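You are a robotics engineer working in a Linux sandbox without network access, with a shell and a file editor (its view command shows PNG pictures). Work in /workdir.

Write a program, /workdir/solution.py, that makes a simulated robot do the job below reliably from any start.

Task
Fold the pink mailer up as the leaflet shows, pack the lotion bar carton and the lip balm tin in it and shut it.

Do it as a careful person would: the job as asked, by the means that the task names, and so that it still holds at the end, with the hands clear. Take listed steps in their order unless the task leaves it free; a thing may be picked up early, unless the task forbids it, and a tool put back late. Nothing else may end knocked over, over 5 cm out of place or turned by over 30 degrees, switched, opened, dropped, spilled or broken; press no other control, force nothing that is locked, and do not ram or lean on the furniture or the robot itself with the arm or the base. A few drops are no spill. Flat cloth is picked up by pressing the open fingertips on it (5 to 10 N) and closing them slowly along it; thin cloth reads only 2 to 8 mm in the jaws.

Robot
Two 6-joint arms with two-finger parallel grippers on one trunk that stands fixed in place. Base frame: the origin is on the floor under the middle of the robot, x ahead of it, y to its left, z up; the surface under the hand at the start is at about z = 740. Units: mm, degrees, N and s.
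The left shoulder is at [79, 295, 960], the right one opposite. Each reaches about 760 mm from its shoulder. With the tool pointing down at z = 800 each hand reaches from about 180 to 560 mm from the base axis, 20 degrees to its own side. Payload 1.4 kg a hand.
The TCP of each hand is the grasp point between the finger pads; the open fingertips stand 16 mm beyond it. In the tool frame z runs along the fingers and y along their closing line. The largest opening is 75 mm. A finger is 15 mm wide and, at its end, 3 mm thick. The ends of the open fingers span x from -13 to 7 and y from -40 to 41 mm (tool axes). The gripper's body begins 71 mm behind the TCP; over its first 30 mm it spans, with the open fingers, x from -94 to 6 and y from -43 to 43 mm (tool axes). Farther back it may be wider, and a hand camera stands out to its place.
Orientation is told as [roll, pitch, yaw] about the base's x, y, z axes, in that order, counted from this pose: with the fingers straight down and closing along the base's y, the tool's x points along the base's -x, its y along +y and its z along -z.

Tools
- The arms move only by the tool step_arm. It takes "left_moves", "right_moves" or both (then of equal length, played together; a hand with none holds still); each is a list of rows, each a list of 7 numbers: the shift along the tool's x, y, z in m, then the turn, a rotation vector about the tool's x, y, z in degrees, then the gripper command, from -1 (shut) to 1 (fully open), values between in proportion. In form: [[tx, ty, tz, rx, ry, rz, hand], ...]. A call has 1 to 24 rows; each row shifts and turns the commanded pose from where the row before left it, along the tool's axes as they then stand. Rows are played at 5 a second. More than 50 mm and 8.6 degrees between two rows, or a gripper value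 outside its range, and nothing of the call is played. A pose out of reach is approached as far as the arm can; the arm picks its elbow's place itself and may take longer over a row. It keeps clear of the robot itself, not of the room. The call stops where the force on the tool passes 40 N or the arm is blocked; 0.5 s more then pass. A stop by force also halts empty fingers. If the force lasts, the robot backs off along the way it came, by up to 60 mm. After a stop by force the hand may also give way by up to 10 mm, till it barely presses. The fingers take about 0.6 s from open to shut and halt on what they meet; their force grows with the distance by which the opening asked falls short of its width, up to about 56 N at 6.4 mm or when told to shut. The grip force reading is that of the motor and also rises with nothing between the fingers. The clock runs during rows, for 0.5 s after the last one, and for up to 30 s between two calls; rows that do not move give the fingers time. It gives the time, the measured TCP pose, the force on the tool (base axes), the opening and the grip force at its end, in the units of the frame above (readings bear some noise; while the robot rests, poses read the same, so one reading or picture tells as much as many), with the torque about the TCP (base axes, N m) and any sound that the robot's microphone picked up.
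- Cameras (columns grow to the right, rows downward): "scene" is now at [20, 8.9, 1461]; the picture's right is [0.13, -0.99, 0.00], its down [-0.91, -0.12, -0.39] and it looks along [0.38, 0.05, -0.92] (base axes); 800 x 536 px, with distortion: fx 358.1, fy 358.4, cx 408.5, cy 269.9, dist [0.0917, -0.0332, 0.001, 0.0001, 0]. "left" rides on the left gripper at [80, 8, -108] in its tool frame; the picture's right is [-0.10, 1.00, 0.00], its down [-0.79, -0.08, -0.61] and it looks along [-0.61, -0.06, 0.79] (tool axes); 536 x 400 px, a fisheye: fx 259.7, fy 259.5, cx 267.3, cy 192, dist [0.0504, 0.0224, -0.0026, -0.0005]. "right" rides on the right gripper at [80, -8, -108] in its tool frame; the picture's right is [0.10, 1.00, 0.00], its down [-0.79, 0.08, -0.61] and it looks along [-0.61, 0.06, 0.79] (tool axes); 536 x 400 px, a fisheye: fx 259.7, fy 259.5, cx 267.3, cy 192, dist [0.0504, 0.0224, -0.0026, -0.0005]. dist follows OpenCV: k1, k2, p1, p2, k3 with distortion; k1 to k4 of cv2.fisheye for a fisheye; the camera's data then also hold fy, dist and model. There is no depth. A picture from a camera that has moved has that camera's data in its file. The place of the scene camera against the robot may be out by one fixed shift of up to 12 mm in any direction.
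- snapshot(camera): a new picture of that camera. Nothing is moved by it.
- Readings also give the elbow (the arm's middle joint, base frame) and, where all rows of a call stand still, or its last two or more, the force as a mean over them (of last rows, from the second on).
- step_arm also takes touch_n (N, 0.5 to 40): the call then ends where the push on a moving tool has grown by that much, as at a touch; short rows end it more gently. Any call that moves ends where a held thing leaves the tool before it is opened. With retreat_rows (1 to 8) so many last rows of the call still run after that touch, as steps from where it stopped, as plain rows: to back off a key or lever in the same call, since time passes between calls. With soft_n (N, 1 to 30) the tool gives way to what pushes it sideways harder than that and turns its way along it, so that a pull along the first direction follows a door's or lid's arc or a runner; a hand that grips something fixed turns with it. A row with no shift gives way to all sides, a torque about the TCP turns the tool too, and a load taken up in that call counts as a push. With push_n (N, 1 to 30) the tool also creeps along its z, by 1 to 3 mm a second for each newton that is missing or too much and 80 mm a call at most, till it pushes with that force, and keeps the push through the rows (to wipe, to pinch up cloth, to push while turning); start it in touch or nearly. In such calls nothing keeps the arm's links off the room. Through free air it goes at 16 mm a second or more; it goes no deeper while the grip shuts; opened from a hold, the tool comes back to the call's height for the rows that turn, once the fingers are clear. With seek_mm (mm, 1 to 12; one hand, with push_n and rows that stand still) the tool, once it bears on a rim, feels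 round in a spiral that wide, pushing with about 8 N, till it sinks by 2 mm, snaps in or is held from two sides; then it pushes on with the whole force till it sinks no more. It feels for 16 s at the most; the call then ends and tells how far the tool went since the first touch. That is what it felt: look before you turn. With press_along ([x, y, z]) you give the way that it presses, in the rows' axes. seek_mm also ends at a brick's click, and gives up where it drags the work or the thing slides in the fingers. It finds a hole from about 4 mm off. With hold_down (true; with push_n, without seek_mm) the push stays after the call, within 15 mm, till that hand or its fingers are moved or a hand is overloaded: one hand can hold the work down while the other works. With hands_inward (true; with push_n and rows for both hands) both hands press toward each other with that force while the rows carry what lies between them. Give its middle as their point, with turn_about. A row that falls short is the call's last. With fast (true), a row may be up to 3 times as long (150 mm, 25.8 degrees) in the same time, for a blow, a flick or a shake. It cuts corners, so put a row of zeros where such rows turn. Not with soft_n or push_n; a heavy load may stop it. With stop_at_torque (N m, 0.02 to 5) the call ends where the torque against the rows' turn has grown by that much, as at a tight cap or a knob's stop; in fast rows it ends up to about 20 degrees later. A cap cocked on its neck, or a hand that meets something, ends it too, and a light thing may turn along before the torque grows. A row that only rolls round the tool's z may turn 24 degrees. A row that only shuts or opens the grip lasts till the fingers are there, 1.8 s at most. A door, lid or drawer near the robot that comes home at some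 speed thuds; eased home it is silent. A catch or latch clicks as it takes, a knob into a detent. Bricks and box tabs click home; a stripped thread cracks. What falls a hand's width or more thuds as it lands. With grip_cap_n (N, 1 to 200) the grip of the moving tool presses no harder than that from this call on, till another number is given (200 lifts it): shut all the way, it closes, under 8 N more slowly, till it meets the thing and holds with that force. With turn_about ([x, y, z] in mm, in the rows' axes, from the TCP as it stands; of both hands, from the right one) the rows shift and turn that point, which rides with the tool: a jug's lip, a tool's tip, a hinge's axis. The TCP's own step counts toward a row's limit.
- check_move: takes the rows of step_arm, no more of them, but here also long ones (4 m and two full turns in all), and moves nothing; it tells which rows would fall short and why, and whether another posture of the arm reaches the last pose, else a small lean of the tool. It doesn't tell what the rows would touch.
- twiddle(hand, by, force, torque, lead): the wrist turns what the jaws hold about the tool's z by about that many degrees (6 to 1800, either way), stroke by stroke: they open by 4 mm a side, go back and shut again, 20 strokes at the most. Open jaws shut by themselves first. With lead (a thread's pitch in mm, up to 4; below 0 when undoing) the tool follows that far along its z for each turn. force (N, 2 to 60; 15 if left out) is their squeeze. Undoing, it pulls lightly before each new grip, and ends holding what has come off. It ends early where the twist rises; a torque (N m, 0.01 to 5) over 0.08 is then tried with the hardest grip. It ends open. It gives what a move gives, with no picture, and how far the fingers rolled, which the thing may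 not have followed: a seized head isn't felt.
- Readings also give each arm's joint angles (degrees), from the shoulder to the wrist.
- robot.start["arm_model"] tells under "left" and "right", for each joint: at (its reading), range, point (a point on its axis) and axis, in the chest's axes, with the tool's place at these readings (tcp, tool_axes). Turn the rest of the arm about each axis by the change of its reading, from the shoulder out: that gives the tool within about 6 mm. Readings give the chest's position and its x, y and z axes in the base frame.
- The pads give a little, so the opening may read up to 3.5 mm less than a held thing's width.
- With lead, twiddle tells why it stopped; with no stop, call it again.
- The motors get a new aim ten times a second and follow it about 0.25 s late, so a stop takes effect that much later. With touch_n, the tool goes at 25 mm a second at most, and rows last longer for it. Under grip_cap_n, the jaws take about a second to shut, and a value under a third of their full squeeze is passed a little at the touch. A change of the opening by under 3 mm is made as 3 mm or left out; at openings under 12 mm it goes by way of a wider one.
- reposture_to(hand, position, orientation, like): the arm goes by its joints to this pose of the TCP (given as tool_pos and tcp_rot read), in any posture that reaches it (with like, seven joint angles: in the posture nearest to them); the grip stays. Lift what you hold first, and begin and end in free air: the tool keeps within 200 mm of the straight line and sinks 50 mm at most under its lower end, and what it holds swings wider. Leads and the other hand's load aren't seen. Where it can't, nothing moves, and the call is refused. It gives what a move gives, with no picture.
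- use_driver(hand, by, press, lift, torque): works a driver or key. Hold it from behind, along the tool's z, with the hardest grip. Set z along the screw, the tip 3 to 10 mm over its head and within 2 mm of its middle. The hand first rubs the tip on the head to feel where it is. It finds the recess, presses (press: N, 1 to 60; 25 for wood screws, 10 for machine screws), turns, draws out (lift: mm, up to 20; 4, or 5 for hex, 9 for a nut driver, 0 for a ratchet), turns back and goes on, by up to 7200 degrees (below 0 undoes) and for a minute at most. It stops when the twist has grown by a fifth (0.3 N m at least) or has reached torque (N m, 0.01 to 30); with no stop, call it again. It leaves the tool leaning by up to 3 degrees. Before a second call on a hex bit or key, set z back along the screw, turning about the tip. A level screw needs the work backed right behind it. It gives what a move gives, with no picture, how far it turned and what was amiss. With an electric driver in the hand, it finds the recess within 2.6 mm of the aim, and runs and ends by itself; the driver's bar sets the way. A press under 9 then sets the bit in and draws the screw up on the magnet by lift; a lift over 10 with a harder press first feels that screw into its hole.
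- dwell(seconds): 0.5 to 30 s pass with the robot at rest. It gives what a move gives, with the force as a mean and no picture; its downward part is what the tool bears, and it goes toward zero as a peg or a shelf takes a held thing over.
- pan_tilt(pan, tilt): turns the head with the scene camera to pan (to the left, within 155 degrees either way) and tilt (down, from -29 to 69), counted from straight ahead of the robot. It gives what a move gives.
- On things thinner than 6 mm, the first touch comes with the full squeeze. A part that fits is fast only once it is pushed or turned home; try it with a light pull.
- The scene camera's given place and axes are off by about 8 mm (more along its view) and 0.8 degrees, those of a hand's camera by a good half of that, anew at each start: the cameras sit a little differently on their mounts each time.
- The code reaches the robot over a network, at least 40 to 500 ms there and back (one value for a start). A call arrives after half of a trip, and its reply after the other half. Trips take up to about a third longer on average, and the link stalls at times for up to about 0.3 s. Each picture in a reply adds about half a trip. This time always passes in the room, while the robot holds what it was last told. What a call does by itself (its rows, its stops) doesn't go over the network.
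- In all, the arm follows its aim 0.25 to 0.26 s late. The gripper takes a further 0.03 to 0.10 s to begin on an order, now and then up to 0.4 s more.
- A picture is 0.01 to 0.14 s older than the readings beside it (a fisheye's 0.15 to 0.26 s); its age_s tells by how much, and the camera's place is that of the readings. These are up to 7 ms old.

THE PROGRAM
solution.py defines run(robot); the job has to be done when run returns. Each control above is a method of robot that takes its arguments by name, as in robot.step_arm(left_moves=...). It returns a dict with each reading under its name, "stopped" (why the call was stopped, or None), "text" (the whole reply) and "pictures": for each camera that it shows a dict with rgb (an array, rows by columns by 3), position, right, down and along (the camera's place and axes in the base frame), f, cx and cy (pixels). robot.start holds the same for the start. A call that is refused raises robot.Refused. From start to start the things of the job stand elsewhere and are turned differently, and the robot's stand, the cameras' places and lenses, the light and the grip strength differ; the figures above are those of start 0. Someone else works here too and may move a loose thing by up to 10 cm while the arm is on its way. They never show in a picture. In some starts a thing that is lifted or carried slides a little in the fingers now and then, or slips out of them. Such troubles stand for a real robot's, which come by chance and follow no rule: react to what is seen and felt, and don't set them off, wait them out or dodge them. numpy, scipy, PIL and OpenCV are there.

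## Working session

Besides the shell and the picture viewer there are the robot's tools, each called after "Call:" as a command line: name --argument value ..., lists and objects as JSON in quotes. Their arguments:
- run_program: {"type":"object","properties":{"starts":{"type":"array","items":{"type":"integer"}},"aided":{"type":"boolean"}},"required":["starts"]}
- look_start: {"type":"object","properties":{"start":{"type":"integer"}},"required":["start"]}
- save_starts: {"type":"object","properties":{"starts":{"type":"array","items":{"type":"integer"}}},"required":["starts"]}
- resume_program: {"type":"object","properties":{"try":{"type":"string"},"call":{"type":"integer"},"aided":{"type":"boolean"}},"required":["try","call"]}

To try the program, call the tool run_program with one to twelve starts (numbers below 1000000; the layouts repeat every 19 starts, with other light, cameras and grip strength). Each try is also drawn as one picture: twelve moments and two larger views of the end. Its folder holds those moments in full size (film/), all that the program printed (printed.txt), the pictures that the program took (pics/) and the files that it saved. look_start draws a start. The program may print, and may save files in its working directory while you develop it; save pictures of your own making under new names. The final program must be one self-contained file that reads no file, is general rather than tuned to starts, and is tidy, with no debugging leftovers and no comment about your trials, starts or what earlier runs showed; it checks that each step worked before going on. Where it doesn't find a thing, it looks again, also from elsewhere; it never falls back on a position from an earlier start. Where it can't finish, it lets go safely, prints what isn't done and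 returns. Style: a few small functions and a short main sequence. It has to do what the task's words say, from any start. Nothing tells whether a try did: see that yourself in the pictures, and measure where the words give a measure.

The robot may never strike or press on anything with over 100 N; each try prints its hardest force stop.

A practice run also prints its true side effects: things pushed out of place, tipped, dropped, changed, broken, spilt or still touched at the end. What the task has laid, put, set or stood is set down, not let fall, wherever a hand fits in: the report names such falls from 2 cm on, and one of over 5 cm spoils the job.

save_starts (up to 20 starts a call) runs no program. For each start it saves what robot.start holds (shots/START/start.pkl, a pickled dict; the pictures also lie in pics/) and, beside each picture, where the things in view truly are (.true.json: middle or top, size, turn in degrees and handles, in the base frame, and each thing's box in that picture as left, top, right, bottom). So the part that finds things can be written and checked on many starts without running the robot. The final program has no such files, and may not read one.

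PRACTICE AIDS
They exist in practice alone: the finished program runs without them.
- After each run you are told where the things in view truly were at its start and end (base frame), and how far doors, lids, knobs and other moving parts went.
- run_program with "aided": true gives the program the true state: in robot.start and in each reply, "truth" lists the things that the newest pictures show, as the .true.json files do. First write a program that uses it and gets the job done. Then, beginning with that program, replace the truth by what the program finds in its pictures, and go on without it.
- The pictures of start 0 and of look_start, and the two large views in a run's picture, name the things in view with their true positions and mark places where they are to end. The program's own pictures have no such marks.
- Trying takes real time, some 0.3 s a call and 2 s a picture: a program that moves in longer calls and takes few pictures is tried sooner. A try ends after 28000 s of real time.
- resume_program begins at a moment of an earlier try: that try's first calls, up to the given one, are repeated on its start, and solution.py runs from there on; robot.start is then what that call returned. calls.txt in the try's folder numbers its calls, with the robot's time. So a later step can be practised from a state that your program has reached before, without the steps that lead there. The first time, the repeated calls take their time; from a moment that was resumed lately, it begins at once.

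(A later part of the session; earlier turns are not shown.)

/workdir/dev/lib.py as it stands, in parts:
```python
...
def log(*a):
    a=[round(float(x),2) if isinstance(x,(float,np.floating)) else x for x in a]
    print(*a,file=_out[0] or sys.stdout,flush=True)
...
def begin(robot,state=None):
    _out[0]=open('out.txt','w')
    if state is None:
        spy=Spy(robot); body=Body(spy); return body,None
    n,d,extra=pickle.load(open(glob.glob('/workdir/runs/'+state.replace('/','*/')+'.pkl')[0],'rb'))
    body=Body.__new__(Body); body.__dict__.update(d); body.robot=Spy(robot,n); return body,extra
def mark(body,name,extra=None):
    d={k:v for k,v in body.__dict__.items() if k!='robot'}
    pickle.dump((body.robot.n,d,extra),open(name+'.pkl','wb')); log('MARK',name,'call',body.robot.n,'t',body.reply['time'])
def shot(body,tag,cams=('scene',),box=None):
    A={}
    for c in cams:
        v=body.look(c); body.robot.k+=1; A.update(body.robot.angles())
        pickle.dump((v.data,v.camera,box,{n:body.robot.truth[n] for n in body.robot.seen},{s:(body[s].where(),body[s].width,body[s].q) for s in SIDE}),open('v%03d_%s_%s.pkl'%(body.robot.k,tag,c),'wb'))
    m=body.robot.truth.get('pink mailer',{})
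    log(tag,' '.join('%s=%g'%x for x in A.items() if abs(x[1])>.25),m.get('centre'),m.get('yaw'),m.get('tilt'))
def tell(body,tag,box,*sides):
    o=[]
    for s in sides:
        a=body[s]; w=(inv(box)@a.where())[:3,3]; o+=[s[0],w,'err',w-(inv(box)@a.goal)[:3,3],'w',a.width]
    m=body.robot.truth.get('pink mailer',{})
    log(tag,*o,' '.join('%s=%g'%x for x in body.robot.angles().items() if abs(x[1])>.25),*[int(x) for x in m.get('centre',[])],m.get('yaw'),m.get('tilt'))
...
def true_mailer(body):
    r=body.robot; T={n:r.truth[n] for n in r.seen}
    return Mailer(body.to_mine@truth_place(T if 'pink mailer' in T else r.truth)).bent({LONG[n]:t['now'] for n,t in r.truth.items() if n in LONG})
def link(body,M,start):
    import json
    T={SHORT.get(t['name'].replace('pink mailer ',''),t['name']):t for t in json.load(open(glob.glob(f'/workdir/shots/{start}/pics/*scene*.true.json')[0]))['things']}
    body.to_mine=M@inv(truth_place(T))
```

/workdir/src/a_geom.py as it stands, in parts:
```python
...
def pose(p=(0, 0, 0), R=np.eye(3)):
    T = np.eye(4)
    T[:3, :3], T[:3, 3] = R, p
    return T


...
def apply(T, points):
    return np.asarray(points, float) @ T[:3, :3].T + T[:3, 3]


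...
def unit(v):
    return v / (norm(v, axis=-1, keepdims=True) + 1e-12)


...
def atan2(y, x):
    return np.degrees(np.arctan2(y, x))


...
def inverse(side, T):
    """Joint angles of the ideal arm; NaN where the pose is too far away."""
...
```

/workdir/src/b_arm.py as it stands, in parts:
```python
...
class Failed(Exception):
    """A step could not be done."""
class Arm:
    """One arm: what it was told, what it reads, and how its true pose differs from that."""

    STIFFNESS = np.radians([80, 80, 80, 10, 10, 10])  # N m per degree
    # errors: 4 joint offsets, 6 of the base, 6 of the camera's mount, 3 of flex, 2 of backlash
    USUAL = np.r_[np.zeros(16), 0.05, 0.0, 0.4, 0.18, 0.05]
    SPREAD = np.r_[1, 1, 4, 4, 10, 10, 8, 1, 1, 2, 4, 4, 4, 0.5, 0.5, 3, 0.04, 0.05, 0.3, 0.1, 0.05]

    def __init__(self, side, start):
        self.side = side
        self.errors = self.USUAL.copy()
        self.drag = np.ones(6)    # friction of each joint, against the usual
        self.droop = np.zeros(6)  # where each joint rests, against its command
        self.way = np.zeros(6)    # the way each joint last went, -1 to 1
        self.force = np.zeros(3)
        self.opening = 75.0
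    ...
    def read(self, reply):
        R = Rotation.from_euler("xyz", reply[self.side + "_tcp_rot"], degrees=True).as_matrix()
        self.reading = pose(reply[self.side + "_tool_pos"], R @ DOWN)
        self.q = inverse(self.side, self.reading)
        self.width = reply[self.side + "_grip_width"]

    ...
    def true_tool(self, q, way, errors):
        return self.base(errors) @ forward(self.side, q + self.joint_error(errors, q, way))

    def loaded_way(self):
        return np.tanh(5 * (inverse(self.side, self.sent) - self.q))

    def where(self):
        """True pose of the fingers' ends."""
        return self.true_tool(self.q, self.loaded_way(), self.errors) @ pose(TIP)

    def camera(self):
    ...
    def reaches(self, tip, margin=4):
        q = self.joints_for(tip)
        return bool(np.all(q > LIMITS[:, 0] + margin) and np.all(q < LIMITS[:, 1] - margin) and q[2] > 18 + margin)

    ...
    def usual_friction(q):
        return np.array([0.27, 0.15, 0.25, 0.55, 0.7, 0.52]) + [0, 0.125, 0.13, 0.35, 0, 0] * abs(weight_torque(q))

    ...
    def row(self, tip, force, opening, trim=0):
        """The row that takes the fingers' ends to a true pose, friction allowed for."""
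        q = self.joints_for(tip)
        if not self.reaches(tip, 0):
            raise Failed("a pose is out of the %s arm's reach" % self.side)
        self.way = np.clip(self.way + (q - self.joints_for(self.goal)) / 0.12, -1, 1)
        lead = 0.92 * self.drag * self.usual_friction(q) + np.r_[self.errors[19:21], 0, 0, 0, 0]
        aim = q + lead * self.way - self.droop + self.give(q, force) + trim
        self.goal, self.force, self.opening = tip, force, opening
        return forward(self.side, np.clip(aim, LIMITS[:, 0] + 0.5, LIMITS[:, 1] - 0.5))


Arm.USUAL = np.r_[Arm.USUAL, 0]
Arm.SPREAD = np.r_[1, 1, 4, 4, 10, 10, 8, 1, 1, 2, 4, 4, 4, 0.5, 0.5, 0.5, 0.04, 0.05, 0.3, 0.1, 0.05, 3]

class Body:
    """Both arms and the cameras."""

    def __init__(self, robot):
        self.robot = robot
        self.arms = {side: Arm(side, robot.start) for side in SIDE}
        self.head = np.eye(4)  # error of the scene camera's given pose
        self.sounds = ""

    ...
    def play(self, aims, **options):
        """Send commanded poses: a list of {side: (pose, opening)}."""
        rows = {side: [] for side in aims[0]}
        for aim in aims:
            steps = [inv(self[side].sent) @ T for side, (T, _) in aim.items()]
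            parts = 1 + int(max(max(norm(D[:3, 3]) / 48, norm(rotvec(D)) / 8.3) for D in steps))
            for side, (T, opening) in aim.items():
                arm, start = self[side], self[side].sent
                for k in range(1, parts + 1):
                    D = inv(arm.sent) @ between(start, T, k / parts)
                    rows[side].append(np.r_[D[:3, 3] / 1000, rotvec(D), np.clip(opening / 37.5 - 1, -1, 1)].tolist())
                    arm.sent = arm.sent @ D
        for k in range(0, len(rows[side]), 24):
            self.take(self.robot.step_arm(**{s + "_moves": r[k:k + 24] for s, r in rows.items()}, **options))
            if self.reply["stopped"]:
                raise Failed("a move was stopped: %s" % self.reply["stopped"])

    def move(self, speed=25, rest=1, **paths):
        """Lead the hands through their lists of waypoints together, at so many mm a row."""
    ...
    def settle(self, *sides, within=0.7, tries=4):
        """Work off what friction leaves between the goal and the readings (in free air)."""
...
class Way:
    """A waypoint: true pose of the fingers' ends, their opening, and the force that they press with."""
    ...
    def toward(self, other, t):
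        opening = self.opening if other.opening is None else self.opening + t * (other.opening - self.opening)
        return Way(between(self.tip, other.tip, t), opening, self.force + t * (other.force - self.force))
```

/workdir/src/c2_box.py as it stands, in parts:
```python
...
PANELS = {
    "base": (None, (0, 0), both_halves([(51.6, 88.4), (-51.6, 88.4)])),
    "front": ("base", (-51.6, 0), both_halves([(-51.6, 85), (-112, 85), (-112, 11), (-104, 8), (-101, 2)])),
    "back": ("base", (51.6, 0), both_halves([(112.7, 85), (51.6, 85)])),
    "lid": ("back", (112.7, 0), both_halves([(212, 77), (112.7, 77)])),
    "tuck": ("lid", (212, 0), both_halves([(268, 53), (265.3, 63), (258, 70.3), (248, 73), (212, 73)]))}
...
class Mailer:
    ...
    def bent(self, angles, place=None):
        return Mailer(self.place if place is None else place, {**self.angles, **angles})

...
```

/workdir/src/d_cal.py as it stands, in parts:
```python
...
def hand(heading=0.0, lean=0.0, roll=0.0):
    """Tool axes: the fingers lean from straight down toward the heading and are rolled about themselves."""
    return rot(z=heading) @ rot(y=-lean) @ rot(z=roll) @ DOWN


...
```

```bash
cd /workdir; python3 - <<'EOF'
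s=open('src/b_arm.py').read()
s=s.replace("""        if np.isnan(q).any():
            raise Failed("a pose""","""        if not self.reaches(tip, 0):
            raise Failed("a pose""").replace("and q[2] > 24)","and q[2] > 18 + margin)")
open('src/b_arm.py','w').write(s)
EOF
cat > solution.py <<'EOF'
import sys; sys.path.insert(0,'/workdir/dev')
from lib import *
def run(robot):
    body,M=begin(robot,'026/held'); a=body['left']
    w=60
    def mk(x):
        def W(y,z,fwd,tilt,f=0,yaw=0):
            R=rot(z=yaw)@rot(x=-tilt)@hand(0,fwd,0)
            return Way(M@pose(np.array([x,y,z])-R[:,1]*(w/2+1.5),R),w,(0,0,-f))
        return W
    W=mk(28); e=215.5
    for t0,f0,f1,over,yaw in ((10,-8,38,28,-22),(10,-8,38,34,-30)):
        log('--- side',t0,f0,f1,over,yaw)
        body.move(left=[W(e+10,40,f0,t0,0,yaw),W(e+9,10,f0,t0,0,yaw)]); body.settle('left')
        body.move(left=[W(e+9,1,f0,t0,0,yaw),W(e+9,1,f0,t0,5,yaw)],speed=3)
        z=1+(a.where()-a.goal)[2,3]; y=e+3-over
        body.move(left=[W(e+9,z,f0,t0,0,yaw),W(y,z,f0,t0,0,yaw)],speed=3); tell(body,'in',M,'left')
        body.move(left=[W(y,z+20,f0,t0,0,yaw)],speed=3); tell(body,'up',M,'left')
        body.move(left=[W(y,z+20,f1,t0,0,yaw)],speed=6); tell(body,'roll',M,'left')
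        body.move(left=[W(y,z+20,f1,35,0,10)],speed=6); tell(body,'tilt',M,'left')
        body.move(left=[W(e-12,z+12,f1,55,0,10)],speed=6); tell(body,'tilt',M,'left')
        body.move(left=[W(e+10,z+8,f1,45)],speed=6); tell(body,'out',M)
    for x,e,f0,L,H in ((172,130.5,25,((10,26),(20,26),(10,34),(20,34),(12,44)),(20,30,40,50,65)),(28,215.5,15,((12,30),),(30,45,60,75))):
      W=mk(x)
      body.move(left=[W(220,70,f0,0)])
      for t0,over in L:
        log('--- flick',x,t0,over)
        body.move(left=[W(e+10,40,f0,t0),W(e+8,10,f0,t0)]); body.settle('left')
        body.move(left=[W(e+8,2,f0,t0),W(e+8,2,f0,t0,5)],speed=3)
        z=2+(a.where()-a.goal)[2,3]; y=e+1.5-over
        body.move(left=[W(e+8,z,f0,t0),W(y,z,f0,t0)],speed=3); tell(body,'in',M,'left')
        for h in H:
            body.move(left=[W(y-(h*h/200 if x<100 else h*h/600),z+h,f0,t0)],speed=3); tell(body,'up%d'%h,M,'left')
            if (inv(M)@a.where())[1,3]-(inv(M)@a.goal)[1,3]<8: break
        body.move(left=[W(e+15,z+h,f0,t0)],speed=10); tell(body,'out',M)
EOF
```

```text
(no output)
```

Call:
resume_program --try "026_start3" --call 51 --aided true

```text
start 3: the program ran to its end; ended at 262 s after 93 calls; force stops 0; side effects: mailer is still touched; picture: runs/027_start3/film.png
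truly, at the start (base frame, mm): pink mailer middle [383.0, 40.0, 741.0], turned -87.0 degrees; lotion bar carton middle [511.0, 355.0, 749.0], turned -98.0 degrees; pink mailer inside top [387.0, 40.0, 743.0], turned -87.0 degrees; lip balm tin middle [510.0, -287.0, 748.0], turned -111.0 degrees; pink mailer right inner wall middle [392.0, -146.0, 741.0], turned to -0.0 degrees (shut 90.0, open 0.0); pink mailer left inner wall middle [375.0, 225.0, 741.0], turned to -0.0 degrees (shut 90.0, open 0.0); pink mailer right wall top middle [390.0, -113.0, 741.0], turned to -0.0 degrees (shut 90.0, open 0.0); pink mailer left wall top middle [376.0, 192.0, 741.0], turned to -0.0 degrees (shut 90.0, open 0.0); pink mailer right front ear middle [308.0, -72.0, 741.0], turned to -0.0 degrees (shut 90.0, open 0.0); pink mailer right outer wall middle [389.0, -79.0, 741.0], turned to -0.0 degrees (shut 90.0, open 0.0)
truly, at the end (base frame, mm): pink mailer middle [383.0, 39.0, 741.0], turned -88.0 degrees; lotion bar carton middle [511.0, 355.0, 749.0], turned -98.0 degrees; pink mailer inside top [387.0, 39.0, 743.0], turned -88.0 degrees; lip balm tin middle [510.0, -287.0, 748.0], turned -111.0 degrees; pink mailer back wall middle [465.0, 42.0, 742.0], turned to 0.0 degrees (shut 90.0, open 0.0); pink mailer left inner wall middle [375.0, 224.0, 748.0], turned to -1.4 degrees (shut 90.0, open 0.0); pink mailer right outer wall middle [388.0, -80.0, 741.0], turned to 0.0 degrees (shut 90.0, open 0.0); pink mailer front wall middle [301.0, 35.0, 741.0], turned to 0.0 degrees (shut 90.0, open 0.0); pink mailer right back ear middle [468.0, -65.0, 742.0], turned to 0.0 degrees (shut 90.0, open 0.0); pink mailer left wall top middle [377.0, 191.0, 742.0], turned to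 12.1 degrees (shut 90.0, open 0.0); pink mailer right front ear middle [307.0, -72.0, 741.0], turned to 0.0 degrees (shut 90.0, open 0.0); pink mailer right wall top middle [389.0, -114.0, 742.0], turned to -0.0 degrees (shut 90.0, open 0.0); pink mailer left outer wall middle [378.0, 158.0, 742.0], turned to 0.0 degrees (shut 90.0, open 0.0); pink mailer left back ear middle [459.0, 149.0, 742.0], turned to 0.0 degrees (shut 90.0, open 0.0); pink mailer lid middle [545.0, 45.0, 742.0], turned to -0.0 degrees (shut 90.0, open 0.0); pink mailer right inner wall middle [391.0, -147.0, 742.0], turned to -0.0 degrees (shut 90.0, open 0.0)
truly, parts that move: pink mailer right inner wall turns from 90 (shut) to 0 (open) degrees: -0 at the start, -0 to -0 on the way, -0 at the end; pink mailer left inner wall turns from 90 (shut) to 0 (open) degrees: -0 at the start, -1.4 to 14.8 on the way, -1.4 at the end; pink mailer right wall top turns from 90 (shut) to 0 (open) degrees: -0 at the start, -0 to -0 on the way, -0 at the end; pink mailer left wall top turns from 90 (shut) to 0 (open) degrees: -0 at the start, -0.2 to 35.2 on the way, 12.1 at the end; pink mailer right front ear turns from 90 (shut) to 0 (open) degrees: -0 at the start, -0 to -0 on the way, 0 at the end; pink mailer right outer wall turns from 90 (shut) to 0 (open) degrees: -0 at the start, -0 to -0 on the way, 0 at the end; pink mailer left outer wall turns from 90 (shut) to 0 (open) degrees: -0 at the start, -0 to 5.4 on the way, 0 at the end; pink mailer left front ear turns from 90 (shut) to 0 (open) degrees: -0 at the start, -0 to -0 on the way, 0 at the end
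```

```bash
cd /workdir; cut -c1-150 $(ls -d runs/* | tail -1)/out.txt
```

```text
--- side 10 -8 38 28 -22
in l [ 16.2 190.    7.3] err [-0.2 28.3  0.1] w 59.5 Lo=0.3 383 40 741 -87.0 0
up l [ 16.5 188.2  26.5] err [ 0.1 26.5 -0.7] w 59.5 Lo=3 Lt=6.1 Li=5.8 383 40 741 -87.0 0
roll l [ 18.3 186.5  21. ] err [ 1.9 24.8 -6.2] w 59.4 Lo=3.3 Lt=6.2 Li=5.9 383 40 741 -87.0 0
tilt l [ 33.4 188.8  31.3] err [ 0.9 23.7 -8.5] w 59.4 Lo=2.9 Lt=5.8 Li=5.5 383 39 741 -87.0 0
tilt l [ 32.6 191.9  35.6] err [ 1.4  6.2 -3.9] w 59.0 Lo=5.4 Lt=2.7 Li=2.6 383 39 741 -87.0 0
out Lt=1 Li=1.1 383 39 741 -87.0 0
--- side 10 -8 38 34 -30
in l [ 12.4 192.3   8.5] err [-0.1 34.6  1.2] w 59.7 Lt=0.7 Li=1 383 39 741 -87.0 0
up l [ 12.9 189.6  28. ] err [ 0.4 32.   0.6] w 59.5 Lo=1.3 Lt=8.6 Li=8.4 383 39 741 -87.0 0
roll l [ 11.  158.3  25.2] err [-1.5  0.7 -2.1] w 59.0  383 39 741 -87.0 0
tilt l [ 33.1 160.   39.7] err [ 0.7  1.  -0.2] w 59.0  383 39 741 -87.0 0
tilt l [ 31.2 188.   37.9] err [ 0.   2.3 -1.8] w 59.0  383 39 741 -87.0 0
out  383 39 741 -87.0 0
--- flick 172 10 26
in l [173.5  98.9   7.4] err [ 1.5 24.  -0.8] w 59.4  383 39 741 -87.0 0
up20 l [173.5  98.8  19. ] err [ 1.5 24.5 -9.2] w 59.4 B=1.9 lid=0.4 Lw=6.8 383 39 741 -87.0 0
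up30 l [172.6  98.2  28. ] err [  0.6  24.7 -10.2] w 59.4 B=3.8 lid=1.5 Lw=11.4 383 39 741 -87.0 0
up40 l [171.3  75.4  45.8] err [-0.7  3.1 -2.4] w 59.0 Lw=0.5 383 39 741 -87.0 0
out Lw=0.5 383 39 741 -87.0 0
--- flick 172 20 26
in l [173.5 100.4  12.9] err [ 1.5 24.  -0.4] w 59.4 Lw=0.3 383 39 741 -87.0 0
up20 l [173.6 100.1  22.8] err [  1.6  24.3 -10.6] w 59.4 B=1.4 Lw=6.7 383 39 741 -87.0 0
up30 l [172.7  99.2  31.6] err [  0.7  24.3 -11.8] w 59.4 B=3.2 lid=1.1 Lw=11.3 383 39 741 -87.0 0
up40 l [168.9  75.8  49.3] err [-3.1  2.  -4.1] w 59.0  383 39 741 -87.0 0
out  383 39 741 -87.0 0
--- flick 172 10 34
in l [173.6  98.    6.6] err [ 1.6 31.  -1.6] w 59.4  383 39 741 -87.0 0
up20 l [173.9  97.1  18.8] err [ 1.9 30.8 -9.4] w 59.4 B=1.3 Lw=9.2 383 39 741 -87.0 0
up30 l [173.5  96.6  25.9] err [  1.5  31.1 -12.3] w 59.4 B=2.6 lid=0.9 Lw=13.2 383 39 741 -87.0 0
up40 l [172.2  94.1  36.7] err [  0.2  29.8 -11.5] w 59.4 B=3.5 lid=1.4 Lw=23.1 383 39 741 -87.0 0
up50 l [172.8  65.3  54.5] err [ 0.8  2.5 -3.7] w 59.0 Lw=5.6 383 39 741 -87.0 0
out Lw=5.6 383 39 741 -87.0 0
--- flick 172 20 34
in l [174.7  97.8  12.3] err [ 2.7 29.4 -1. ] w 59.4 Lw=5.5 383 39 741 -88.0 0
up20 l [175.1  96.7  22.1] err [  3.1  29.  -11.1] w 59.4 Lw=15 383 39 741 -88.0 0
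up30 l [175.2  93.7  31. ] err [  3.2  26.8 -12.3] w 59.4 Lw=25.3 383 39 741 -88.0 0
up40 l [174.9  88.2  42.4] err [  2.9  22.4 -10.8] w 59.2 B=0.4 Lw=38.7 383 39 741 -88.0 0
up50 l [173.7  81.7  52.3] err [  1.7  17.5 -11. ] w 59.2 B=1.7 Lw=49.6 383 39 741 -88.0 0
up65 l [170.1  75.7  64.3] err [ -1.9  14.3 -13.9] w 59.0 B=4.6 lid=1.2 Lw=58.3 383 39 741 -88.0 0
out Lw=26.9 383 39 741 -88.0 0
--- flick 172 12 44
in l [175.3  75.5   8.7] err [ 3.3 18.4 -0.5] w 59.2 Lw=47.9 383 39 741 -88.0 0
up20 l [172.7  69.   20.4] err [ 0.7 12.5 -8.8] w 59.0 B=2.8 lid=0.7 Lw=56.8 383 39 741 -88.0 0
up30 l [170.9  68.3  28.1] err [ -1.1  12.6 -11.1] w 59.0 B=3.7 lid=0.9 Lw=59.2 383 39 741 -88.0 0
up40 l [170.2  67.3  38.7] err [ -1.8  12.8 -10.4] w 59.0 B=3.9 lid=1 Lw=63 383 39 741 -88.0 0
up50 l [170.2  65.8  47.9] err [ -1.8  12.8 -11.3] w 59.0 B=4 lid=1 Lw=66.8 383 39 741 -88.0 0
up65 l [170.8  62.4  64.8] err [-1.2 12.3 -9.4] w 59.0 B=3.8 lid=1.1 Lw=73.7 383 39 741 -88.0 0
out Lw=38.1 383 39 741 -88.0 0
--- flick 28 12 30
in l [ 28.7 184.    6.8] err [ 0.7 27.8 -2.2] w 59.5  383 39 741 -88.0 0
up30 l [ 28.8 179.8  33.3] err [ 0.8 28.1 -5.7] w 59.5 Lo=3 Lt=9.4 Li=9.1 383 39 741 -88.0 0
up45 l [ 28.8 172.1  49.1] err [ 0.8 26.1 -4.9] w 59.4 Lo=4.3 Lt=17.2 Li=14.8 383 39 741 -88.0 0
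up60 l [ 28.8 158.2  65.1] err [ 0.8 20.  -3.9] w 59.2 Lo=4.1 Lt=35.2 Li=14.8 383 39 741 -88.0 0
up75 l [ 29.  133.   80.3] err [ 1.   4.9 -3.7] w 59.0 Lt=12.1 Li=-1.4 383 39 741 -88.0 0
out Lt=12.1 Li=-1.4 383 39 741 -88.0 0
```

```bash
cd /workdir; python3 - <<'EOF'
s=open('src/b_arm.py').read()
s=s.replace('''        return self.true_tool(self.q, self.loaded_way(), self.errors) @ pose(TIP)
''','''        lag = inverse(self.side, self.sent) + self.droop - self.q
        friction = self.drag * self.usual_friction(self.q)
        flex = 0.085 * (lag - np.clip(lag, -friction, friction))
        return self.true_tool(self.q - flex, self.loaded_way(), self.errors) @ pose(TIP)
''')
s=s.replace('''    # errors: 4 joint offsets, 6 of the base, 6 of the camera's mount, 3 of flex, 2 of backlash
    USUAL = np.r_[np.zeros(16), 0.05, 0.0, 0.4, 0.18, 0.05]
    SPREAD = np.r_[1, 1, 4, 4, 10, 10, 8, 1, 1, 2, 4, 4, 4, 0.5, 0.5, 3, 0.04, 0.05, 0.3, 0.1, 0.05]
''','''    # errors: 4 joint offsets, 6 of the base, 6 of the camera's mount, 3 of flex, 2 of backlash, 1 of roll
    USUAL = np.r_[np.zeros(16), 0.05, 0.0, 0.4, 0.18, 0.05, 0]
    SPREAD = np.r_[1, 1, 4, 4, 10, 10, 8, 1, 1, 2, 4, 4, 4, 0.5, 0.5, 0.5, 0.04, 0.05, 0.3, 0.1, 0.05, 3]
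''')
i=s.index("Arm.USUAL = np.r_"); j=s.index("class Body")
s=s[:i]+s[j:]
s=s.replace('''            if self.reply["stopped"]:
                raise''','''            if self.reply["stopped"] or "short" in self.reply["text"]:
                raise''')
open('src/b_arm.py','w').write(s)
EOF
cat > src/e_fold.py <<'EOF'


# ---------------------------------------------------------------- folding

def finger_at(point, R, opening):
    """Where the middle of the fingers' ends is when the one on the tool's +y side is at this point."""
    return np.array(point, float) - R[:, 1] * (opening / 2 + 1.5)


def hold(body, side, box, point, R, opening=60, force=26):
    """Press the mailer's base on the table with both fingertips."""
    x, y = point
    body.move(**{side: [box.way(side, "base", (x, y, z), R, opening) for z in (75, 10)]}, speed=30, rest=0)
    body.move(**{side: [box.way(side, "base", (x, y, 2), R, opening, (0, 0, -f)) for f in (0, force)]}, speed=4)


def let_go(body, side, rise=80):
    arm = body[side]
    body.move(**{side: [Way(arm.goal), Way(pose([0, 0, rise]) @ arm.goal)]}, rest=0)


def sweep(body, side, box, panel, table, step=15):
    """Push a panel round its crease with a fingertip. The table's rows give, as for the left hand:
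    the crease's angle, the most force, the fingertip's place on the panel, the hand's axes, the opening."""
    arm = body[side]
    angles = [row[0] for row in table]
    crease = np.r_[PANELS[panel][1], 0]

    def at(angle, push):
        k = min(np.searchsorted(angles, angle, "right"), len(table) - 1)
        a, b = (box.bent({panel: angle}).touch(side, panel, *row[2:]) for row in table[k - 1:k + 1])
        way = a.toward(b, (angle - angles[k - 1]) / (angles[k] - angles[k - 1]))
        most = np.interp(angle, angles, [row[1] for row in table])
        way.force = box.bent({panel: angle}).frame(panel)[:3, 2] * min(push, most)
        way.box = box.bent({panel: angle})  # DEV
        return way

    angle, push = angles[0], 0.0
    for _ in range(int((angles[-1] - angles[0]) / step) + 8):
        aim = min(angle + step, angles[-1])
        body.move(**{side: at(aim, push)}, speed=6)
        frame = box.bent({panel: aim}).frame(panel)
        lag = frame[:3, 2] @ (arm.goal - arm.where())[:3, 3]
        radius = (np.array(table[-1][2]) * [1, SIDE[side], 0] - crease) @ unit(crease)
        angle, push = max(angles[0], aim - atan2(lag, radius)), max(0, norm(arm.force) + 0.2 * lag)
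        tell(body, "  sweep %d %d f %.1f" % (aim, angle, norm(arm.force)), frame, side)  # DEV
        if angle > angles[-1] - 3:
            return True
    return False
EOF
python3 - <<'EOF'
s=open('/workdir/src/c2_box.py').read()
s=s.rstrip()+'''

    def touch(self, side, panel, point, R, opening, force=(0, 0, 0)):
        """Like way, but the hand's axes are in those of the base, and the point is for one finger's end."""
        way = self.way(side, "base", finger_at((0, 0, 0), R, opening), R, opening, force)
        way.tip[:3, 3] += apply(self.frame(panel), np.array(point) * [1, SIDE[side], 1]) - self.frame("base")[:3, 3]
        return way
'''
open('/workdir/src/c2_box.py','w').write(s)
EOF
cat > solution.py <<'EOF'
import sys; sys.path.insert(0,'/workdir/dev')
from lib import *
def run(robot):
    body,M=begin(robot,'022/b'); a=body['left']
    link(body,pickle.load(open('/workdir/runs/006_start3/cal.pkl','rb'))[2],3)
    let_go(body,'right'); body.move(left=Way(pose([-35,20,70])@a.goal))
    shot(body,'s'); box=true_mailer(body)
    hold(body,'right',box,(15,30),hand(-90,30),50)
    box=true_mailer(body); mark(body,'held')
    P='left front ear'
    H=lambda t,l:rot(y=t)@hand(-90,l)
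    T=[(0,5,(-68,125,-3),H(-30,35),0),(35,5,(-68,125,-3),H(-25,40),0),(60,3,(-70,123,-5),H(-15,42),0),(100,3,(-74,121,-6),H(0,42),0),(160,5,(-74,121,-6),H(12,40),0)]
    body.move(left=[box.touch('left',P,(-140,130,-14),T[0][3],0),box.touch('left',P,(-70,125,-8),T[0][3],0)],speed=15)
    body.settle('left')
    sweep(body,'left',box,P,T)
    b=box.bent({P:80})
    body.move(left=[box.bent({P:e}).touch('left',P,(-74,121,-6),H(0,42),0) for e in (140,120,100,80)]+[b.touch('left',P,(-140,121,-20),H(0,42),0)],speed=12)
    shot(body,'ear',('left','scene'),box.place); mark(body,'ear')
    # side flap
    box=true_mailer(body); w=60; R=lambda t,f=20:rot(x=-t)@hand(0,f)
    W=lambda y,z,t=12,f=0:box.touch('left','base',(25,y,z),R(t),w,(0,0,-f))
    body.move(left=[W(226,60),W(224,8)]); body.settle('left')
    body.move(left=[W(224,0),W(224,0,f=5)],speed=3); z=(a.where()-a.goal)[2,3]-1.5
    body.move(left=[W(224,z),W(187,z),W(183,z+30),W(172,z+55)],speed=3); tell(body,'flick',box.place,'left')
    body.move(left=[W(205,z+55),W(230,25),W(228,z+1,60)],speed=10); tell(body,'out',box.place,'left')
    body.move(left=[W(200,z+1,60),W(160,z+6,62)],speed=5); tell(body,'under',box.place,'left')
    P='left outer'
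    T=[(3,7,(25,158,0),R(62),w),(30,7,(25,152,-3),R(42),w),(55,4,(25,146,-3),R(30),w),(88,4,(25,144,-3),R(10),w)]
    sweep(body,'left',box,P,T)
    shot(body,'up',('left','scene'),box.place); mark(body,'up')
EOF
```

```text
(no output)
```

Call:
resume_program --try "022_start3" --call 140 --aided true

```text
start 3: the program ran to its end; ended at 467 s after 43 calls; force stops 0; side effects: mailer is still touched; picture: runs/028_start3/film.png
truly, at the start (base frame, mm): pink mailer middle [383.0, 40.0, 741.0], turned -87.0 degrees; lotion bar carton middle [511.0, 355.0, 749.0], turned -98.0 degrees; pink mailer inside top [387.0, 40.0, 743.0], turned -87.0 degrees; lip balm tin middle [510.0, -287.0, 748.0], turned -111.0 degrees; pink mailer right inner wall middle [392.0, -146.0, 741.0], turned to -0.0 degrees (shut 90.0, open 0.0); pink mailer left inner wall middle [375.0, 225.0, 741.0], turned to -0.0 degrees (shut 90.0, open 0.0); pink mailer right wall top middle [390.0, -113.0, 741.0], turned to -0.0 degrees (shut 90.0, open 0.0); pink mailer left wall top middle [376.0, 192.0, 741.0], turned to -0.0 degrees (shut 90.0, open 0.0); pink mailer right front ear middle [308.0, -72.0, 741.0], turned to -0.0 degrees (shut 90.0, open 0.0); pink mailer right outer wall middle [389.0, -79.0, 741.0], turned to -0.0 degrees (shut 90.0, open 0.0)
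truly, at the end (base frame, mm): pink mailer middle [375.0, 42.0, 741.0], turned -93.0 degrees; lotion bar carton middle [511.0, 355.0, 749.0], turned -98.0 degrees; pink mailer inside top [379.0, 41.0, 743.0], turned -93.0 degrees; pink mailer back wall middle [457.0, 37.0, 742.0], turned to 0.0 degrees (shut 90.0, open 0.0); pink mailer left front ear middle [338.0, 132.0, 777.0], turned to 82.1 degrees (shut 90.0, open 0.0); pink mailer right outer wall middle [368.0, -77.0, 742.0], turned to 0.0 degrees (shut 90.0, open 0.0); pink mailer front wall middle [312.0, 45.0, 769.0], turned to 67.0 degrees (shut 90.0, open 0.0); pink mailer left outer wall middle [382.0, 160.0, 741.0], turned to -0.0 degrees (shut 90.0, open 0.0); pink mailer right back ear middle [449.0, -70.0, 742.0], turned to 0.0 degrees (shut 90.0, open 0.0); pink mailer right front ear middle [306.0, -62.0, 768.0], turned to -1.2 degrees (shut 90.0, open 0.0); pink mailer left back ear middle [462.0, 144.0, 742.0], turned to 0.0 degrees (shut 90.0, open 0.0); pink mailer right wall top middle [366.0, -111.0, 742.0], turned to -0.0 degrees (shut 90.0, open 0.0); pink mailer left wall top middle [384.0, 194.0, 742.0], turned to 2.0 degrees (shut 90.0, open 0.0); pink mailer left inner wall middle [386.0, 227.0, 742.0], turned to -1.6 degrees (shut 90.0, open 0.0); pink mailer right inner wall middle [364.0, -144.0, 742.0], turned to -0.0 degrees (shut 90.0, open 0.0); pink mailer lid middle [537.0, 32.0, 742.0], turned to -0.0 degrees (shut 90.0, open 0.0)
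truly, parts that move: pink mailer right inner wall turns from 90 (shut) to 0 (open) degrees: -0 at the start, -0 to -0 on the way, -0 at the end; pink mailer left inner wall turns from 90 (shut) to 0 (open) degrees: -0 at the start, -1.6 to 6.1 on the way, -1.6 at the end; pink mailer right wall top turns from 90 (shut) to 0 (open) degrees: -0 at the start, -0 to -0 on the way, -0 at the end; pink mailer left wall top turns from 90 (shut) to 0 (open) degrees: -0 at the start, -0 to 6.5 on the way, 2 at the end; pink mailer right front ear turns from 90 (shut) to 0 (open) degrees: -0 at the start, -2.3 to -0 on the way, -1.2 at the end; pink mailer right outer wall turns from 90 (shut) to 0 (open) degrees: -0 at the start, -0 to -0 on the way, 0 at the end; pink mailer left front ear turns from 90 (shut) to 0 (open) degrees: 0 at the start, -2.3 to 152.3 on the way, 82.1 at the end; pink mailer front wall turns from 90 (shut) to 0 (open) degrees: 53.1 at the start, 53.1 to 135.4 on the way, 67 at the end
```

```bash
cd /workdir; cut -c1-170 $(ls -d runs/* | tail -1)/out.txt
```

```text
s F=78.4 Lfe=1.5 Rfe=-1.2 [376.0, 43.0, 741.0] -94.0 0
MARK held call 145 t 404.9
  sweep 15 5 f 0.0 l [-65.2 128.2 -10.2] err [ 2.4  3.6 -5.8] w 0.0 F=78.4 Lfe=7.9 Rfe=-1.2 376 43 741 -94.0 0
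  sweep 20 13 f 1.2 l [-65.7 127.2  -9.2] err [ 1.9  2.7 -4.8] w 0.0 F=78.4 Lfe=15.7 Rfe=-1.2 376 43 741 -94.0 0
  sweep 28 33 f 2.1 l [-68.9 129.7  -1.2] err [-1.2  5.4  3.1] w 0.0 F=78.9 Lfe=35.7 Rfe=-1.2 376 43 741 -94.0 0
  sweep 48 52 f 1.5 l [-70.2 130.7  -2.3] err [-1.3  7.9  2.7] w 0.0 F=78.9 Lfe=57.2 Rfe=-1.2 376 43 741 -94.0 0
  sweep 67 66 f 1.0 l [-70.7 127.9  -6.4] err [ 0.   6.6 -0.6] w 0.0 F=78.7 Lfe=71 Rfe=-1.2 376 43 741 -94.0 0
  sweep 81 77 f 1.1 l [-72.5 123.9  -8.2] err [-0.2  3.4 -2.4] w 0.0 F=78.6 Lfe=82.6 Rfe=-1.2 376 43 741 -94.0 0
  sweep 92 89 f 1.6 l [-73.6 120.6  -7.7] err [-0.1  0.7 -1.9] w 0.0 F=77.6 Lfe=94.1 Rfe=-1.2 376 43 741 -94.0 0
  sweep 104 104 f 2.0 l [-75.  119.9  -5.6] err [-0.7  0.3 -0. ] w 0.0 F=74.3 Lfe=107.6 Rfe=-1.2 376 43 741 -94.0 0
  sweep 119 120 f 2.0 l [-74.9 117.4  -4.8] err [-0.5 -2.3  0.5] w 0.0 F=71.7 Lfe=121.5 Rfe=-1.2 376 43 741 -94.0 0
  sweep 135 138 f 1.9 l [-75.6 116.8  -3.3] err [-1.1 -3.2  1.7] w 0.0 F=69.7 Lfe=135.4 Rfe=-1.2 376 43 741 -94.0 0
  sweep 153 156 f 1.5 l [-75.2 115.2  -2.8] err [-0.6 -5.2  1.9] w 0.0 F=67 Lfe=147.9 Rfe=-1.2 376 43 741 -94.0 0
  sweep 160 161 f 1.1 l [-74.6 116.3  -3.5] err [ 0.  -4.2  1.2] w 0.0 F=67 Lfe=152.3 Rfe=-1.2 376 43 741 -94.0 0
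ear F=67 Lfe=82.1 Rfe=-1.2 [376.0, 43.0, 741.0] -94.0 0
MARK ear call 165 t 431.0
flick l [ 24.8 149.2  62.9] err [-0.2  8.  -1.5] w 59.5 F=67 Lfe=82.1 Lt=1.9 Li=-1.6 Rfe=-1.2 376 43 741 -94.0 0
out l [ 25.2 224.9  31. ] err [ 0.2 12.7 -0.1] w 59.5 F=67 Lfe=82.1 Lt=1.9 Li=-1.6 Rfe=-1.2 376 43 741 -94.0 0
under l [ 25.7 151.3  36.3] err [ 0.7  6.1 -0.3] w 59.5 F=67 Lfe=82.1 Lt=2 Li=-1.6 Rfe=-1.2 375 42 741 -93.0 0
  sweep 18 18 f 0.0 l [ 25.  147.8  27.6] err [-0.   4.3  0.3] w 59.5 F=67 Lfe=82.1 Lt=2 Li=-1.6 Rfe=-1.2 375 42 741 -93.0 0
  sweep 33 32 f 0.0 l [ 25.  145.6  26.4] err [-0.   3.2 -0.8] w 59.5 F=67 Lfe=82.1 Lt=2 Li=-1.6 Rfe=-1.2 375 42 741 -93.0 0
  sweep 47 45 f 0.2 l [ 23.8 144.9  25.6] err [-1.2  1.9 -2.4] w 59.5 F=67 Lfe=82.1 Lt=2 Li=-1.6 Rfe=-1.2 375 42 741 -93.0 0
  sweep 60 59 f 0.6 l [ 23.7 145.9  27.6] err [-1.3  1.8 -0.6] w 59.5 F=67 Lfe=82.1 Lt=2 Li=-1.6 Rfe=-1.2 375 42 741 -93.0 0
  sweep 74 73 f 0.8 l [ 24.  146.1  27.4] err [-1.  -0.1 -0.7] w 59.5 F=67 Lfe=82.1 Lt=2 Li=-1.6 Rfe=-1.2 375 42 741 -93.0 0
  sweep 88 89 f 0.9 l [ 25.7 151.6  29.4] err [0.7 3.2 1.2] w 59.5 F=67 Lfe=82.1 Lt=2 Li=-1.6 Rfe=-1.2 375 42 741 -93.0 0
up F=67 Lfe=82.1 Lt=2 Li=-1.6 Rfe=-1.2 [375.0, 42.0, 741.0] -93.0 0
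MARK up call 183 t 466.8
```

```bash
cd /workdir; cat > solution.py <<'EOF'
import sys; sys.path.insert(0,'/workdir/dev')
from lib import *
def run(robot):
    body,M=begin(robot,'028/ear'); a=body['left']
    box=true_mailer(body); w=60; R=lambda t,f=20:rot(x=-t)@hand(0,f)
    # front wall in again
    H=lambda t,l:rot(y=t)@hand(-90,l)
    T=[(60,5,(-100,45,-4),H(-35,30),0),(100,5,(-100,45,-4),H(-10,30),0)]
    b=box.bent({'front':55})
    body.move(left=[b.touch('left','front',(-150,45,-4),T[0][3],0),b.touch('left','front',(-100,45,-4),T[0][3],0)],speed=15)
    sweep(body,'left',box,'front',T,10)
    body.move(left=[box.bent({'front':65}).touch('left','front',(r,45,-4),T[0][3],0) for r in (-100,-150)],speed=10); tell(body,'free',box.place)
    W=lambda y,z,t=12,f=0:box.touch('left','base',(28,y,z),R(t),w,(0,0,-f))
    body.move(left=W(226,100))
    for k in range(3):
        body.move(left=[W(226,60),W(224,8)]); body.settle('left')
        body.move(left=[W(224,0),W(224,0,f=5)],speed=3); z=(a.where()-a.goal)[2,3]; log('z',z)
        body.move(left=[W(224,z-2),W(187,z-3)],speed=3); tell(body,'in',box.place,'left')
        body.move(left=[W(183,z+30)],speed=3); tell(body,'flick',box.place,'left')
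        body.move(left=[W(172,z+55)],speed=3); tell(body,'flick',box.place,'left')
        if body.robot.angles().get('Lt',0)>15: break
    body.move(left=[W(205,z+55),W(230,25),W(228,z+1,60)],speed=10); tell(body,'out',box.place,'left')
    body.move(left=[W(200,z+1,60),W(160,z+6,62)],speed=5); tell(body,'under',box.place,'left')
    P='left outer'
    T=[(3,7,(25,158,0),R(62),w),(30,7,(25,152,-3),R(42),w),(55,4,(25,146,-3),R(30),w),(88,4,(25,144,-3),R(10),w)]
    sweep(body,'left',box,P,T)
    shot(body,'up',('left','scene'),box.place); mark(body,'up')
EOF
```

```text
(no output)
```

Call:
resume_program --try "028_start3" --call 165 --aided true

```text
start 3: the program ran to its end; ended at 509 s after 44 calls; force stops 0; side effects: mailer is still touched; mailer left side is still touched; picture: runs/029_start3/film.png
truly, at the start (base frame, mm): pink mailer middle [383.0, 40.0, 741.0], turned -87.0 degrees; lotion bar carton middle [511.0, 355.0, 749.0], turned -98.0 degrees; pink mailer inside top [387.0, 40.0, 743.0], turned -87.0 degrees; lip balm tin middle [510.0, -287.0, 748.0], turned -111.0 degrees; pink mailer right inner wall middle [392.0, -146.0, 741.0], turned to -0.0 degrees (shut 90.0, open 0.0); pink mailer left inner wall middle [375.0, 225.0, 741.0], turned to -0.0 degrees (shut 90.0, open 0.0); pink mailer right wall top middle [390.0, -113.0, 741.0], turned to -0.0 degrees (shut 90.0, open 0.0); pink mailer left wall top middle [376.0, 192.0, 741.0], turned to -0.0 degrees (shut 90.0, open 0.0); pink mailer right front ear middle [308.0, -72.0, 741.0], turned to -0.0 degrees (shut 90.0, open 0.0); pink mailer right outer wall middle [389.0, -79.0, 741.0], turned to -0.0 degrees (shut 90.0, open 0.0)
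truly, at the end (base frame, mm): pink mailer middle [376.0, 43.0, 741.0], turned -94.0 degrees; lotion bar carton middle [511.0, 355.0, 749.0], turned -98.0 degrees; pink mailer inside top [380.0, 42.0, 743.0], turned -94.0 degrees; pink mailer left inner wall middle [382.0, 127.0, 839.0], turned to 1.3 degrees (shut 90.0, open 0.0); pink mailer left wall top middle [382.0, 132.0, 806.0], turned to 9.5 degrees (shut 90.0, open 0.0); pink mailer left outer wall middle [382.0, 132.0, 772.0], turned to 88.4 degrees (shut 90.0, open 0.0); pink mailer left front ear middle [346.0, 130.0, 775.0], turned to 89.0 degrees (shut 90.0, open 0.0); pink mailer back wall middle [458.0, 37.0, 742.0], turned to 0.0 degrees (shut 90.0, open 0.0); pink mailer front wall middle [318.0, 47.0, 771.0], turned to 77.4 degrees (shut 90.0, open 0.0); pink mailer right outer wall middle [368.0, -76.0, 742.0], turned to 0.0 degrees (shut 90.0, open 0.0); pink mailer right back ear middle [449.0, -70.0, 742.0], turned to 0.0 degrees (shut 90.0, open 0.0); pink mailer right front ear middle [310.0, -61.0, 770.0], turned to -1.2 degrees (shut 90.0, open 0.0); pink mailer left back ear middle [464.0, 144.0, 742.0], turned to 0.0 degrees (shut 90.0, open 0.0); pink mailer right wall top middle [365.0, -110.0, 742.0], turned to -0.0 degrees (shut 90.0, open 0.0); pink mailer right inner wall middle [363.0, -143.0, 742.0], turned to -0.0 degrees (shut 90.0, open 0.0); pink mailer lid middle [538.0, 31.0, 742.0], turned to -0.0 degrees (shut 90.0, open 0.0)
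truly, parts that move: pink mailer right inner wall turns from 90 (shut) to 0 (open) degrees: -0 at the start, -0 to -0 on the way, -0 at the end; pink mailer left inner wall turns from 90 (shut) to 0 (open) degrees: -0 at the start, -1.6 to 14.3 on the way, 1.3 at the end; pink mailer right wall top turns from 90 (shut) to 0 (open) degrees: -0 at the start, -0 to -0 on the way, -0 at the end; pink mailer left wall top turns from 90 (shut) to 0 (open) degrees: -0 at the start, -0 to 26.1 on the way, 9.5 at the end; pink mailer right front ear turns from 90 (shut) to 0 (open) degrees: -0 at the start, -1.2 to -0 on the way, -1.2 at the end; pink mailer right outer wall turns from 90 (shut) to 0 (open) degrees: -0 at the start, -0 to -0 on the way, 0 at the end; pink mailer back wall turns from 90 (shut) to 0 (open) degrees: 0 at the start, 0 to 0 on the way, 0 at the end; pink mailer right back ear turns from 90 (shut) to 0 (open) degrees: 0 at the start, 0 to 0 on the way, 0 at the end
```

```bash
cd /workdir; cut -c1-170 $(ls -d runs/* | tail -1)/out.txt
```

```text
  sweep 70 70 f 0.0 l [-98.7  46.7  -5.1] err [1.1 1.7 0.3] w 0.0 F=73.3 Lfe=82.1 Rfe=-1.2 376 43 741 -94.0 0
  sweep 80 81 f 0.0 l [-98.3  49.3  -4.5] err [1.4 4.3 1. ] w 0.0 F=79.7 Lfe=82.1 Rfe=-1.2 376 43 741 -94.0 0
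  sweep 91 89 f 0.0 l [-98.   49.5  -7. ] err [ 1.6  4.5 -1.6] w 0.0 F=88.1 Lfe=82.1 Rfe=-1.2 376 43 741 -94.0 0
  sweep 99 95 f 0.3 l [-97.5  49.9  -9. ] err [ 2.   4.9 -3.6] w 0.0 F=92.7 Lfe=82.1 Rfe=-1.2 376 43 741 -94.0 0
  sweep 100 95 f 1.0 l [-97.3  49.7  -9.4] err [ 2.2  4.7 -4. ] w 0.0 F=92.7 Lfe=82.1 Rfe=-1.2 376 43 741 -94.0 0
  sweep 100 94 f 1.8 l [-97.1  49.1 -10.2] err [ 2.4  4.1 -4.8] w 0.0 F=92.7 Lfe=82.1 Rfe=-1.2 376 43 741 -94.0 0
  sweep 100 93 f 2.8 l [-96.8  48.7 -10.6] err [ 2.7  3.7 -5.2] w 0.0 F=92.8 Lfe=82.1 Rfe=-1.2 376 43 741 -94.0 0
  sweep 100 93 f 3.8 l [-96.6  48.7 -10.6] err [ 2.9  3.7 -5.2] w 0.0 F=92.8 Lfe=82.1 Rfe=-1.2 376 43 741 -94.0 0
  sweep 100 93 f 4.9 l [-96.4  48.7 -10.9] err [ 3.1  3.7 -5.5] w 0.0 F=92.8 Lfe=82.1 Rfe=-1.2 376 43 741 -94.0 0
  sweep 100 93 f 5.0 l [-96.4  48.7 -10.8] err [ 3.1  3.7 -5.4] w 0.0 F=92.8 Lfe=82.1 Rfe=-1.2 376 43 741 -94.0 0
  sweep 100 93 f 5.0 l [-96.6  48.7 -10.8] err [ 2.9  3.7 -5.4] w 0.0 F=92.8 Lfe=82.1 Rfe=-1.2 376 43 741 -94.0 0
  sweep 100 93 f 5.0 l [-96.6  48.7 -10.8] err [ 2.9  3.7 -5.4] w 0.0 F=92.8 Lfe=82.1 Rfe=-1.2 376 43 741 -94.0 0
free F=78.6 Lfe=82.1 Rfe=-1.2 376 43 741 -94.0 0
z 2.61
in l [ 28.7 187.4   7.6] err [ 0.7 31.2 -0.1] w 60.0 F=78.6 Lfe=82.1 Rfe=-1.2 376 43 741 -94.0 0
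flick l [ 29.4 182.5  35.8] err [ 1.4 30.3 -4.9] w 60.0 F=78.6 Lfe=82.1 Lo=4.4 Lt=9 Li=8.6 Rfe=-1.2 376 43 741 -94.0 0
flick l [ 27.8 148.6  62.9] err [-0.2  7.4 -2.8] w 59.5 F=78.6 Lfe=82.1 Lt=2.6 Li=-1.6 Rfe=-1.2 376 43 741 -94.0 0
z 2.5
in l [ 29.6 187.1   7.5] err [ 1.6 30.9 -0. ] w 60.0 F=78.6 Lfe=82.1 Lt=2.6 Li=-1.6 Rfe=-1.2 376 43 741 -94.0 0
flick l [ 29.5 181.   36.9] err [ 1.5 28.8 -3.6] w 60.0 F=78.6 Lfe=82.1 Lo=2.8 Lt=14.1 Li=8.7 Rfe=-1.2 376 43 741 -94.0 0
flick l [ 29.6 166.4  62.4] err [ 1.6 25.2 -3.1] w 59.8 F=78.6 Lfe=82.1 Lo=7.6 Lt=26.1 Li=14.3 Rfe=-1.2 376 43 741 -94.0 0
out l [ 27.3 223.1  31.4] err [-0.7 10.9 -0.9] w 59.5 F=78.6 Lfe=82.1 Lt=7.5 Li=-0.5 Rfe=-1.2 376 43 741 -94.0 0
under l [ 27.  151.1  35.3] err [-1.   5.8 -2.5] w 59.5 F=78.6 Lfe=82.1 Lo=6.2 Lt=12.3 Li=2.8 Rfe=-1.2 376 43 741 -94.0 0
  sweep 18 15 f 0.0 l [ 26.1 149.   24.8] err [ 1.1  5.5 -2.5] w 59.7 F=78.6 Lfe=82.1 Lo=15 Lt=15.3 Li=4.9 Rfe=-1.2 376 43 741 -94.0 0
  sweep 30 27 f 0.5 l [ 26.2 148.4  24.1] err [ 1.2  6.2 -2.9] w 59.7 F=78.6 Lfe=82.1 Lo=26.4 Lt=15.2 Li=4.5 Rfe=-1.2 376 43 741 -94.0 0
  sweep 42 38 f 1.1 l [ 26.1 148.   23.8] err [ 1.1  5.2 -3.9] w 59.7 F=78.6 Lfe=82.1 Lo=37.8 Lt=13.3 Li=2.3 Rfe=-1.2 376 43 741 -94.0 0
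  sweep 53 54 f 1.9 l [ 26.5 146.6  29.2] err [1.5 3.5 0.9] w 59.7 F=78.6 Lfe=82.1 Lo=53.9 Lt=9.5 Li=1.4 Rfe=-1.2 376 43 741 -94.0 0
  sweep 69 68 f 1.7 l [ 25.7 147.5  27.5] err [ 0.7  2.  -0.5] w 59.7 F=78 Lfe=83.2 Lo=68.5 Lt=9.5 Li=1.3 Rfe=-1.2 376 43 741 -94.0 0
  sweep 83 84 f 1.8 l [ 25.5 150.1  28.4] err [0.5 2.4 0.3] w 59.7 F=77.4 Lfe=87.8 Lo=84.3 Lt=9.5 Li=1.3 Rfe=-1.2 376 43 741 -94.0 0
  sweep 88 88 f 1.7 l [ 25.5 151.2  28.3] err [0.5 2.8 0.1] w 59.7 F=77.4 Lfe=89 Lo=88.4 Lt=9.5 Li=1.3 Rfe=-1.2 376 43 741 -94.0 0
up F=77.4 Lfe=89 Lo=88.4 Lt=9.5 Li=1.3 Rfe=-1.2 [376.0, 43.0, 741.0] -94.0 0
MARK up call 209 t 508.1
```

```bash
cd /workdir; python3 - <<'EOF'
s=open('/workdir/src/c2_box.py').read()
s=s.replace('finger_at((0, 0, 0), R, opening), R, opening, force)','-R[:, 1] * (opening / 2 + 1.5 * np.sign(opening)), R, abs(opening), force)')
open('/workdir/src/c2_box.py','w').write(s)
s=open('/workdir/src/e_fold.py').read()
i=s.index('def finger_at'); j=s.index('def hold')
open('/workdir/src/e_fold.py','w').write(s[:i]+s[j:])
EOF
cat > solution.py <<'EOF'
import sys; sys.path.insert(0,'/workdir/dev')
from lib import *
def run(robot):
    body,M=begin(robot,'029/up'); a=body['left']
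    box=true_mailer(body); R=lambda t,f=10:rot(x=-t)@hand(0,f)
    S=lambda o,t,i:box.bent({'left outer':o,'left top':t,'left inner':i})
    body.move(left=[S(42,9,1).touch('left','left outer',(25,150,-5),R(35),60),S(42,9,1).touch('left','left inner',(10,240,-5),R(35),60),S(42,9,1).touch('left','left inner',(0,240,-12),R(50),-55),S(42,9,1).touch('left','left inner',(0,196,-10),R(50),-55)],speed=12); tell(body,'behind',box.place,'left')
    def I(o,t,i,tilt,w,f,r=40):
        b=S(o,t,i); W=b.touch('left','left inner',(0,156+r,-2),R(tilt),-w); W.force=b.frame('left inner')[:3,2]*f; return W
    for k in ((70,12,3,35,55,.3),(90,15,5,20,55,1),(90,35,10,10,55,2),(90,60,10,0,55,1.5),(90,85,10,0,55,1.5),(90,90,25,0,50,2.5),(90,90,45,0,40,2.5),(90,90,65,0,26,1.5),(90,90,80,0,16,0),(90,90,86,0,12,0),(90,90,90,0,9,0),(90,90,90,0,5,0)):
        body.move(left=I(*k),speed=5,rest=2); tell(body,str(k),box.place,'left')
    shot(body,'pinch',('left','right','scene'),box.place); mark(body,'pinch')
    body.move(left=[Way(a.goal,30)],rest=3); tell(body,'open',box.place,'left')
    body.move(left=[Way(a.goal,60)],rest=3); tell(body,'open',box.place,'left')
    shot(body,'open',('left','right','scene'),box.place)
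EOF
```

```text
(no output)
```

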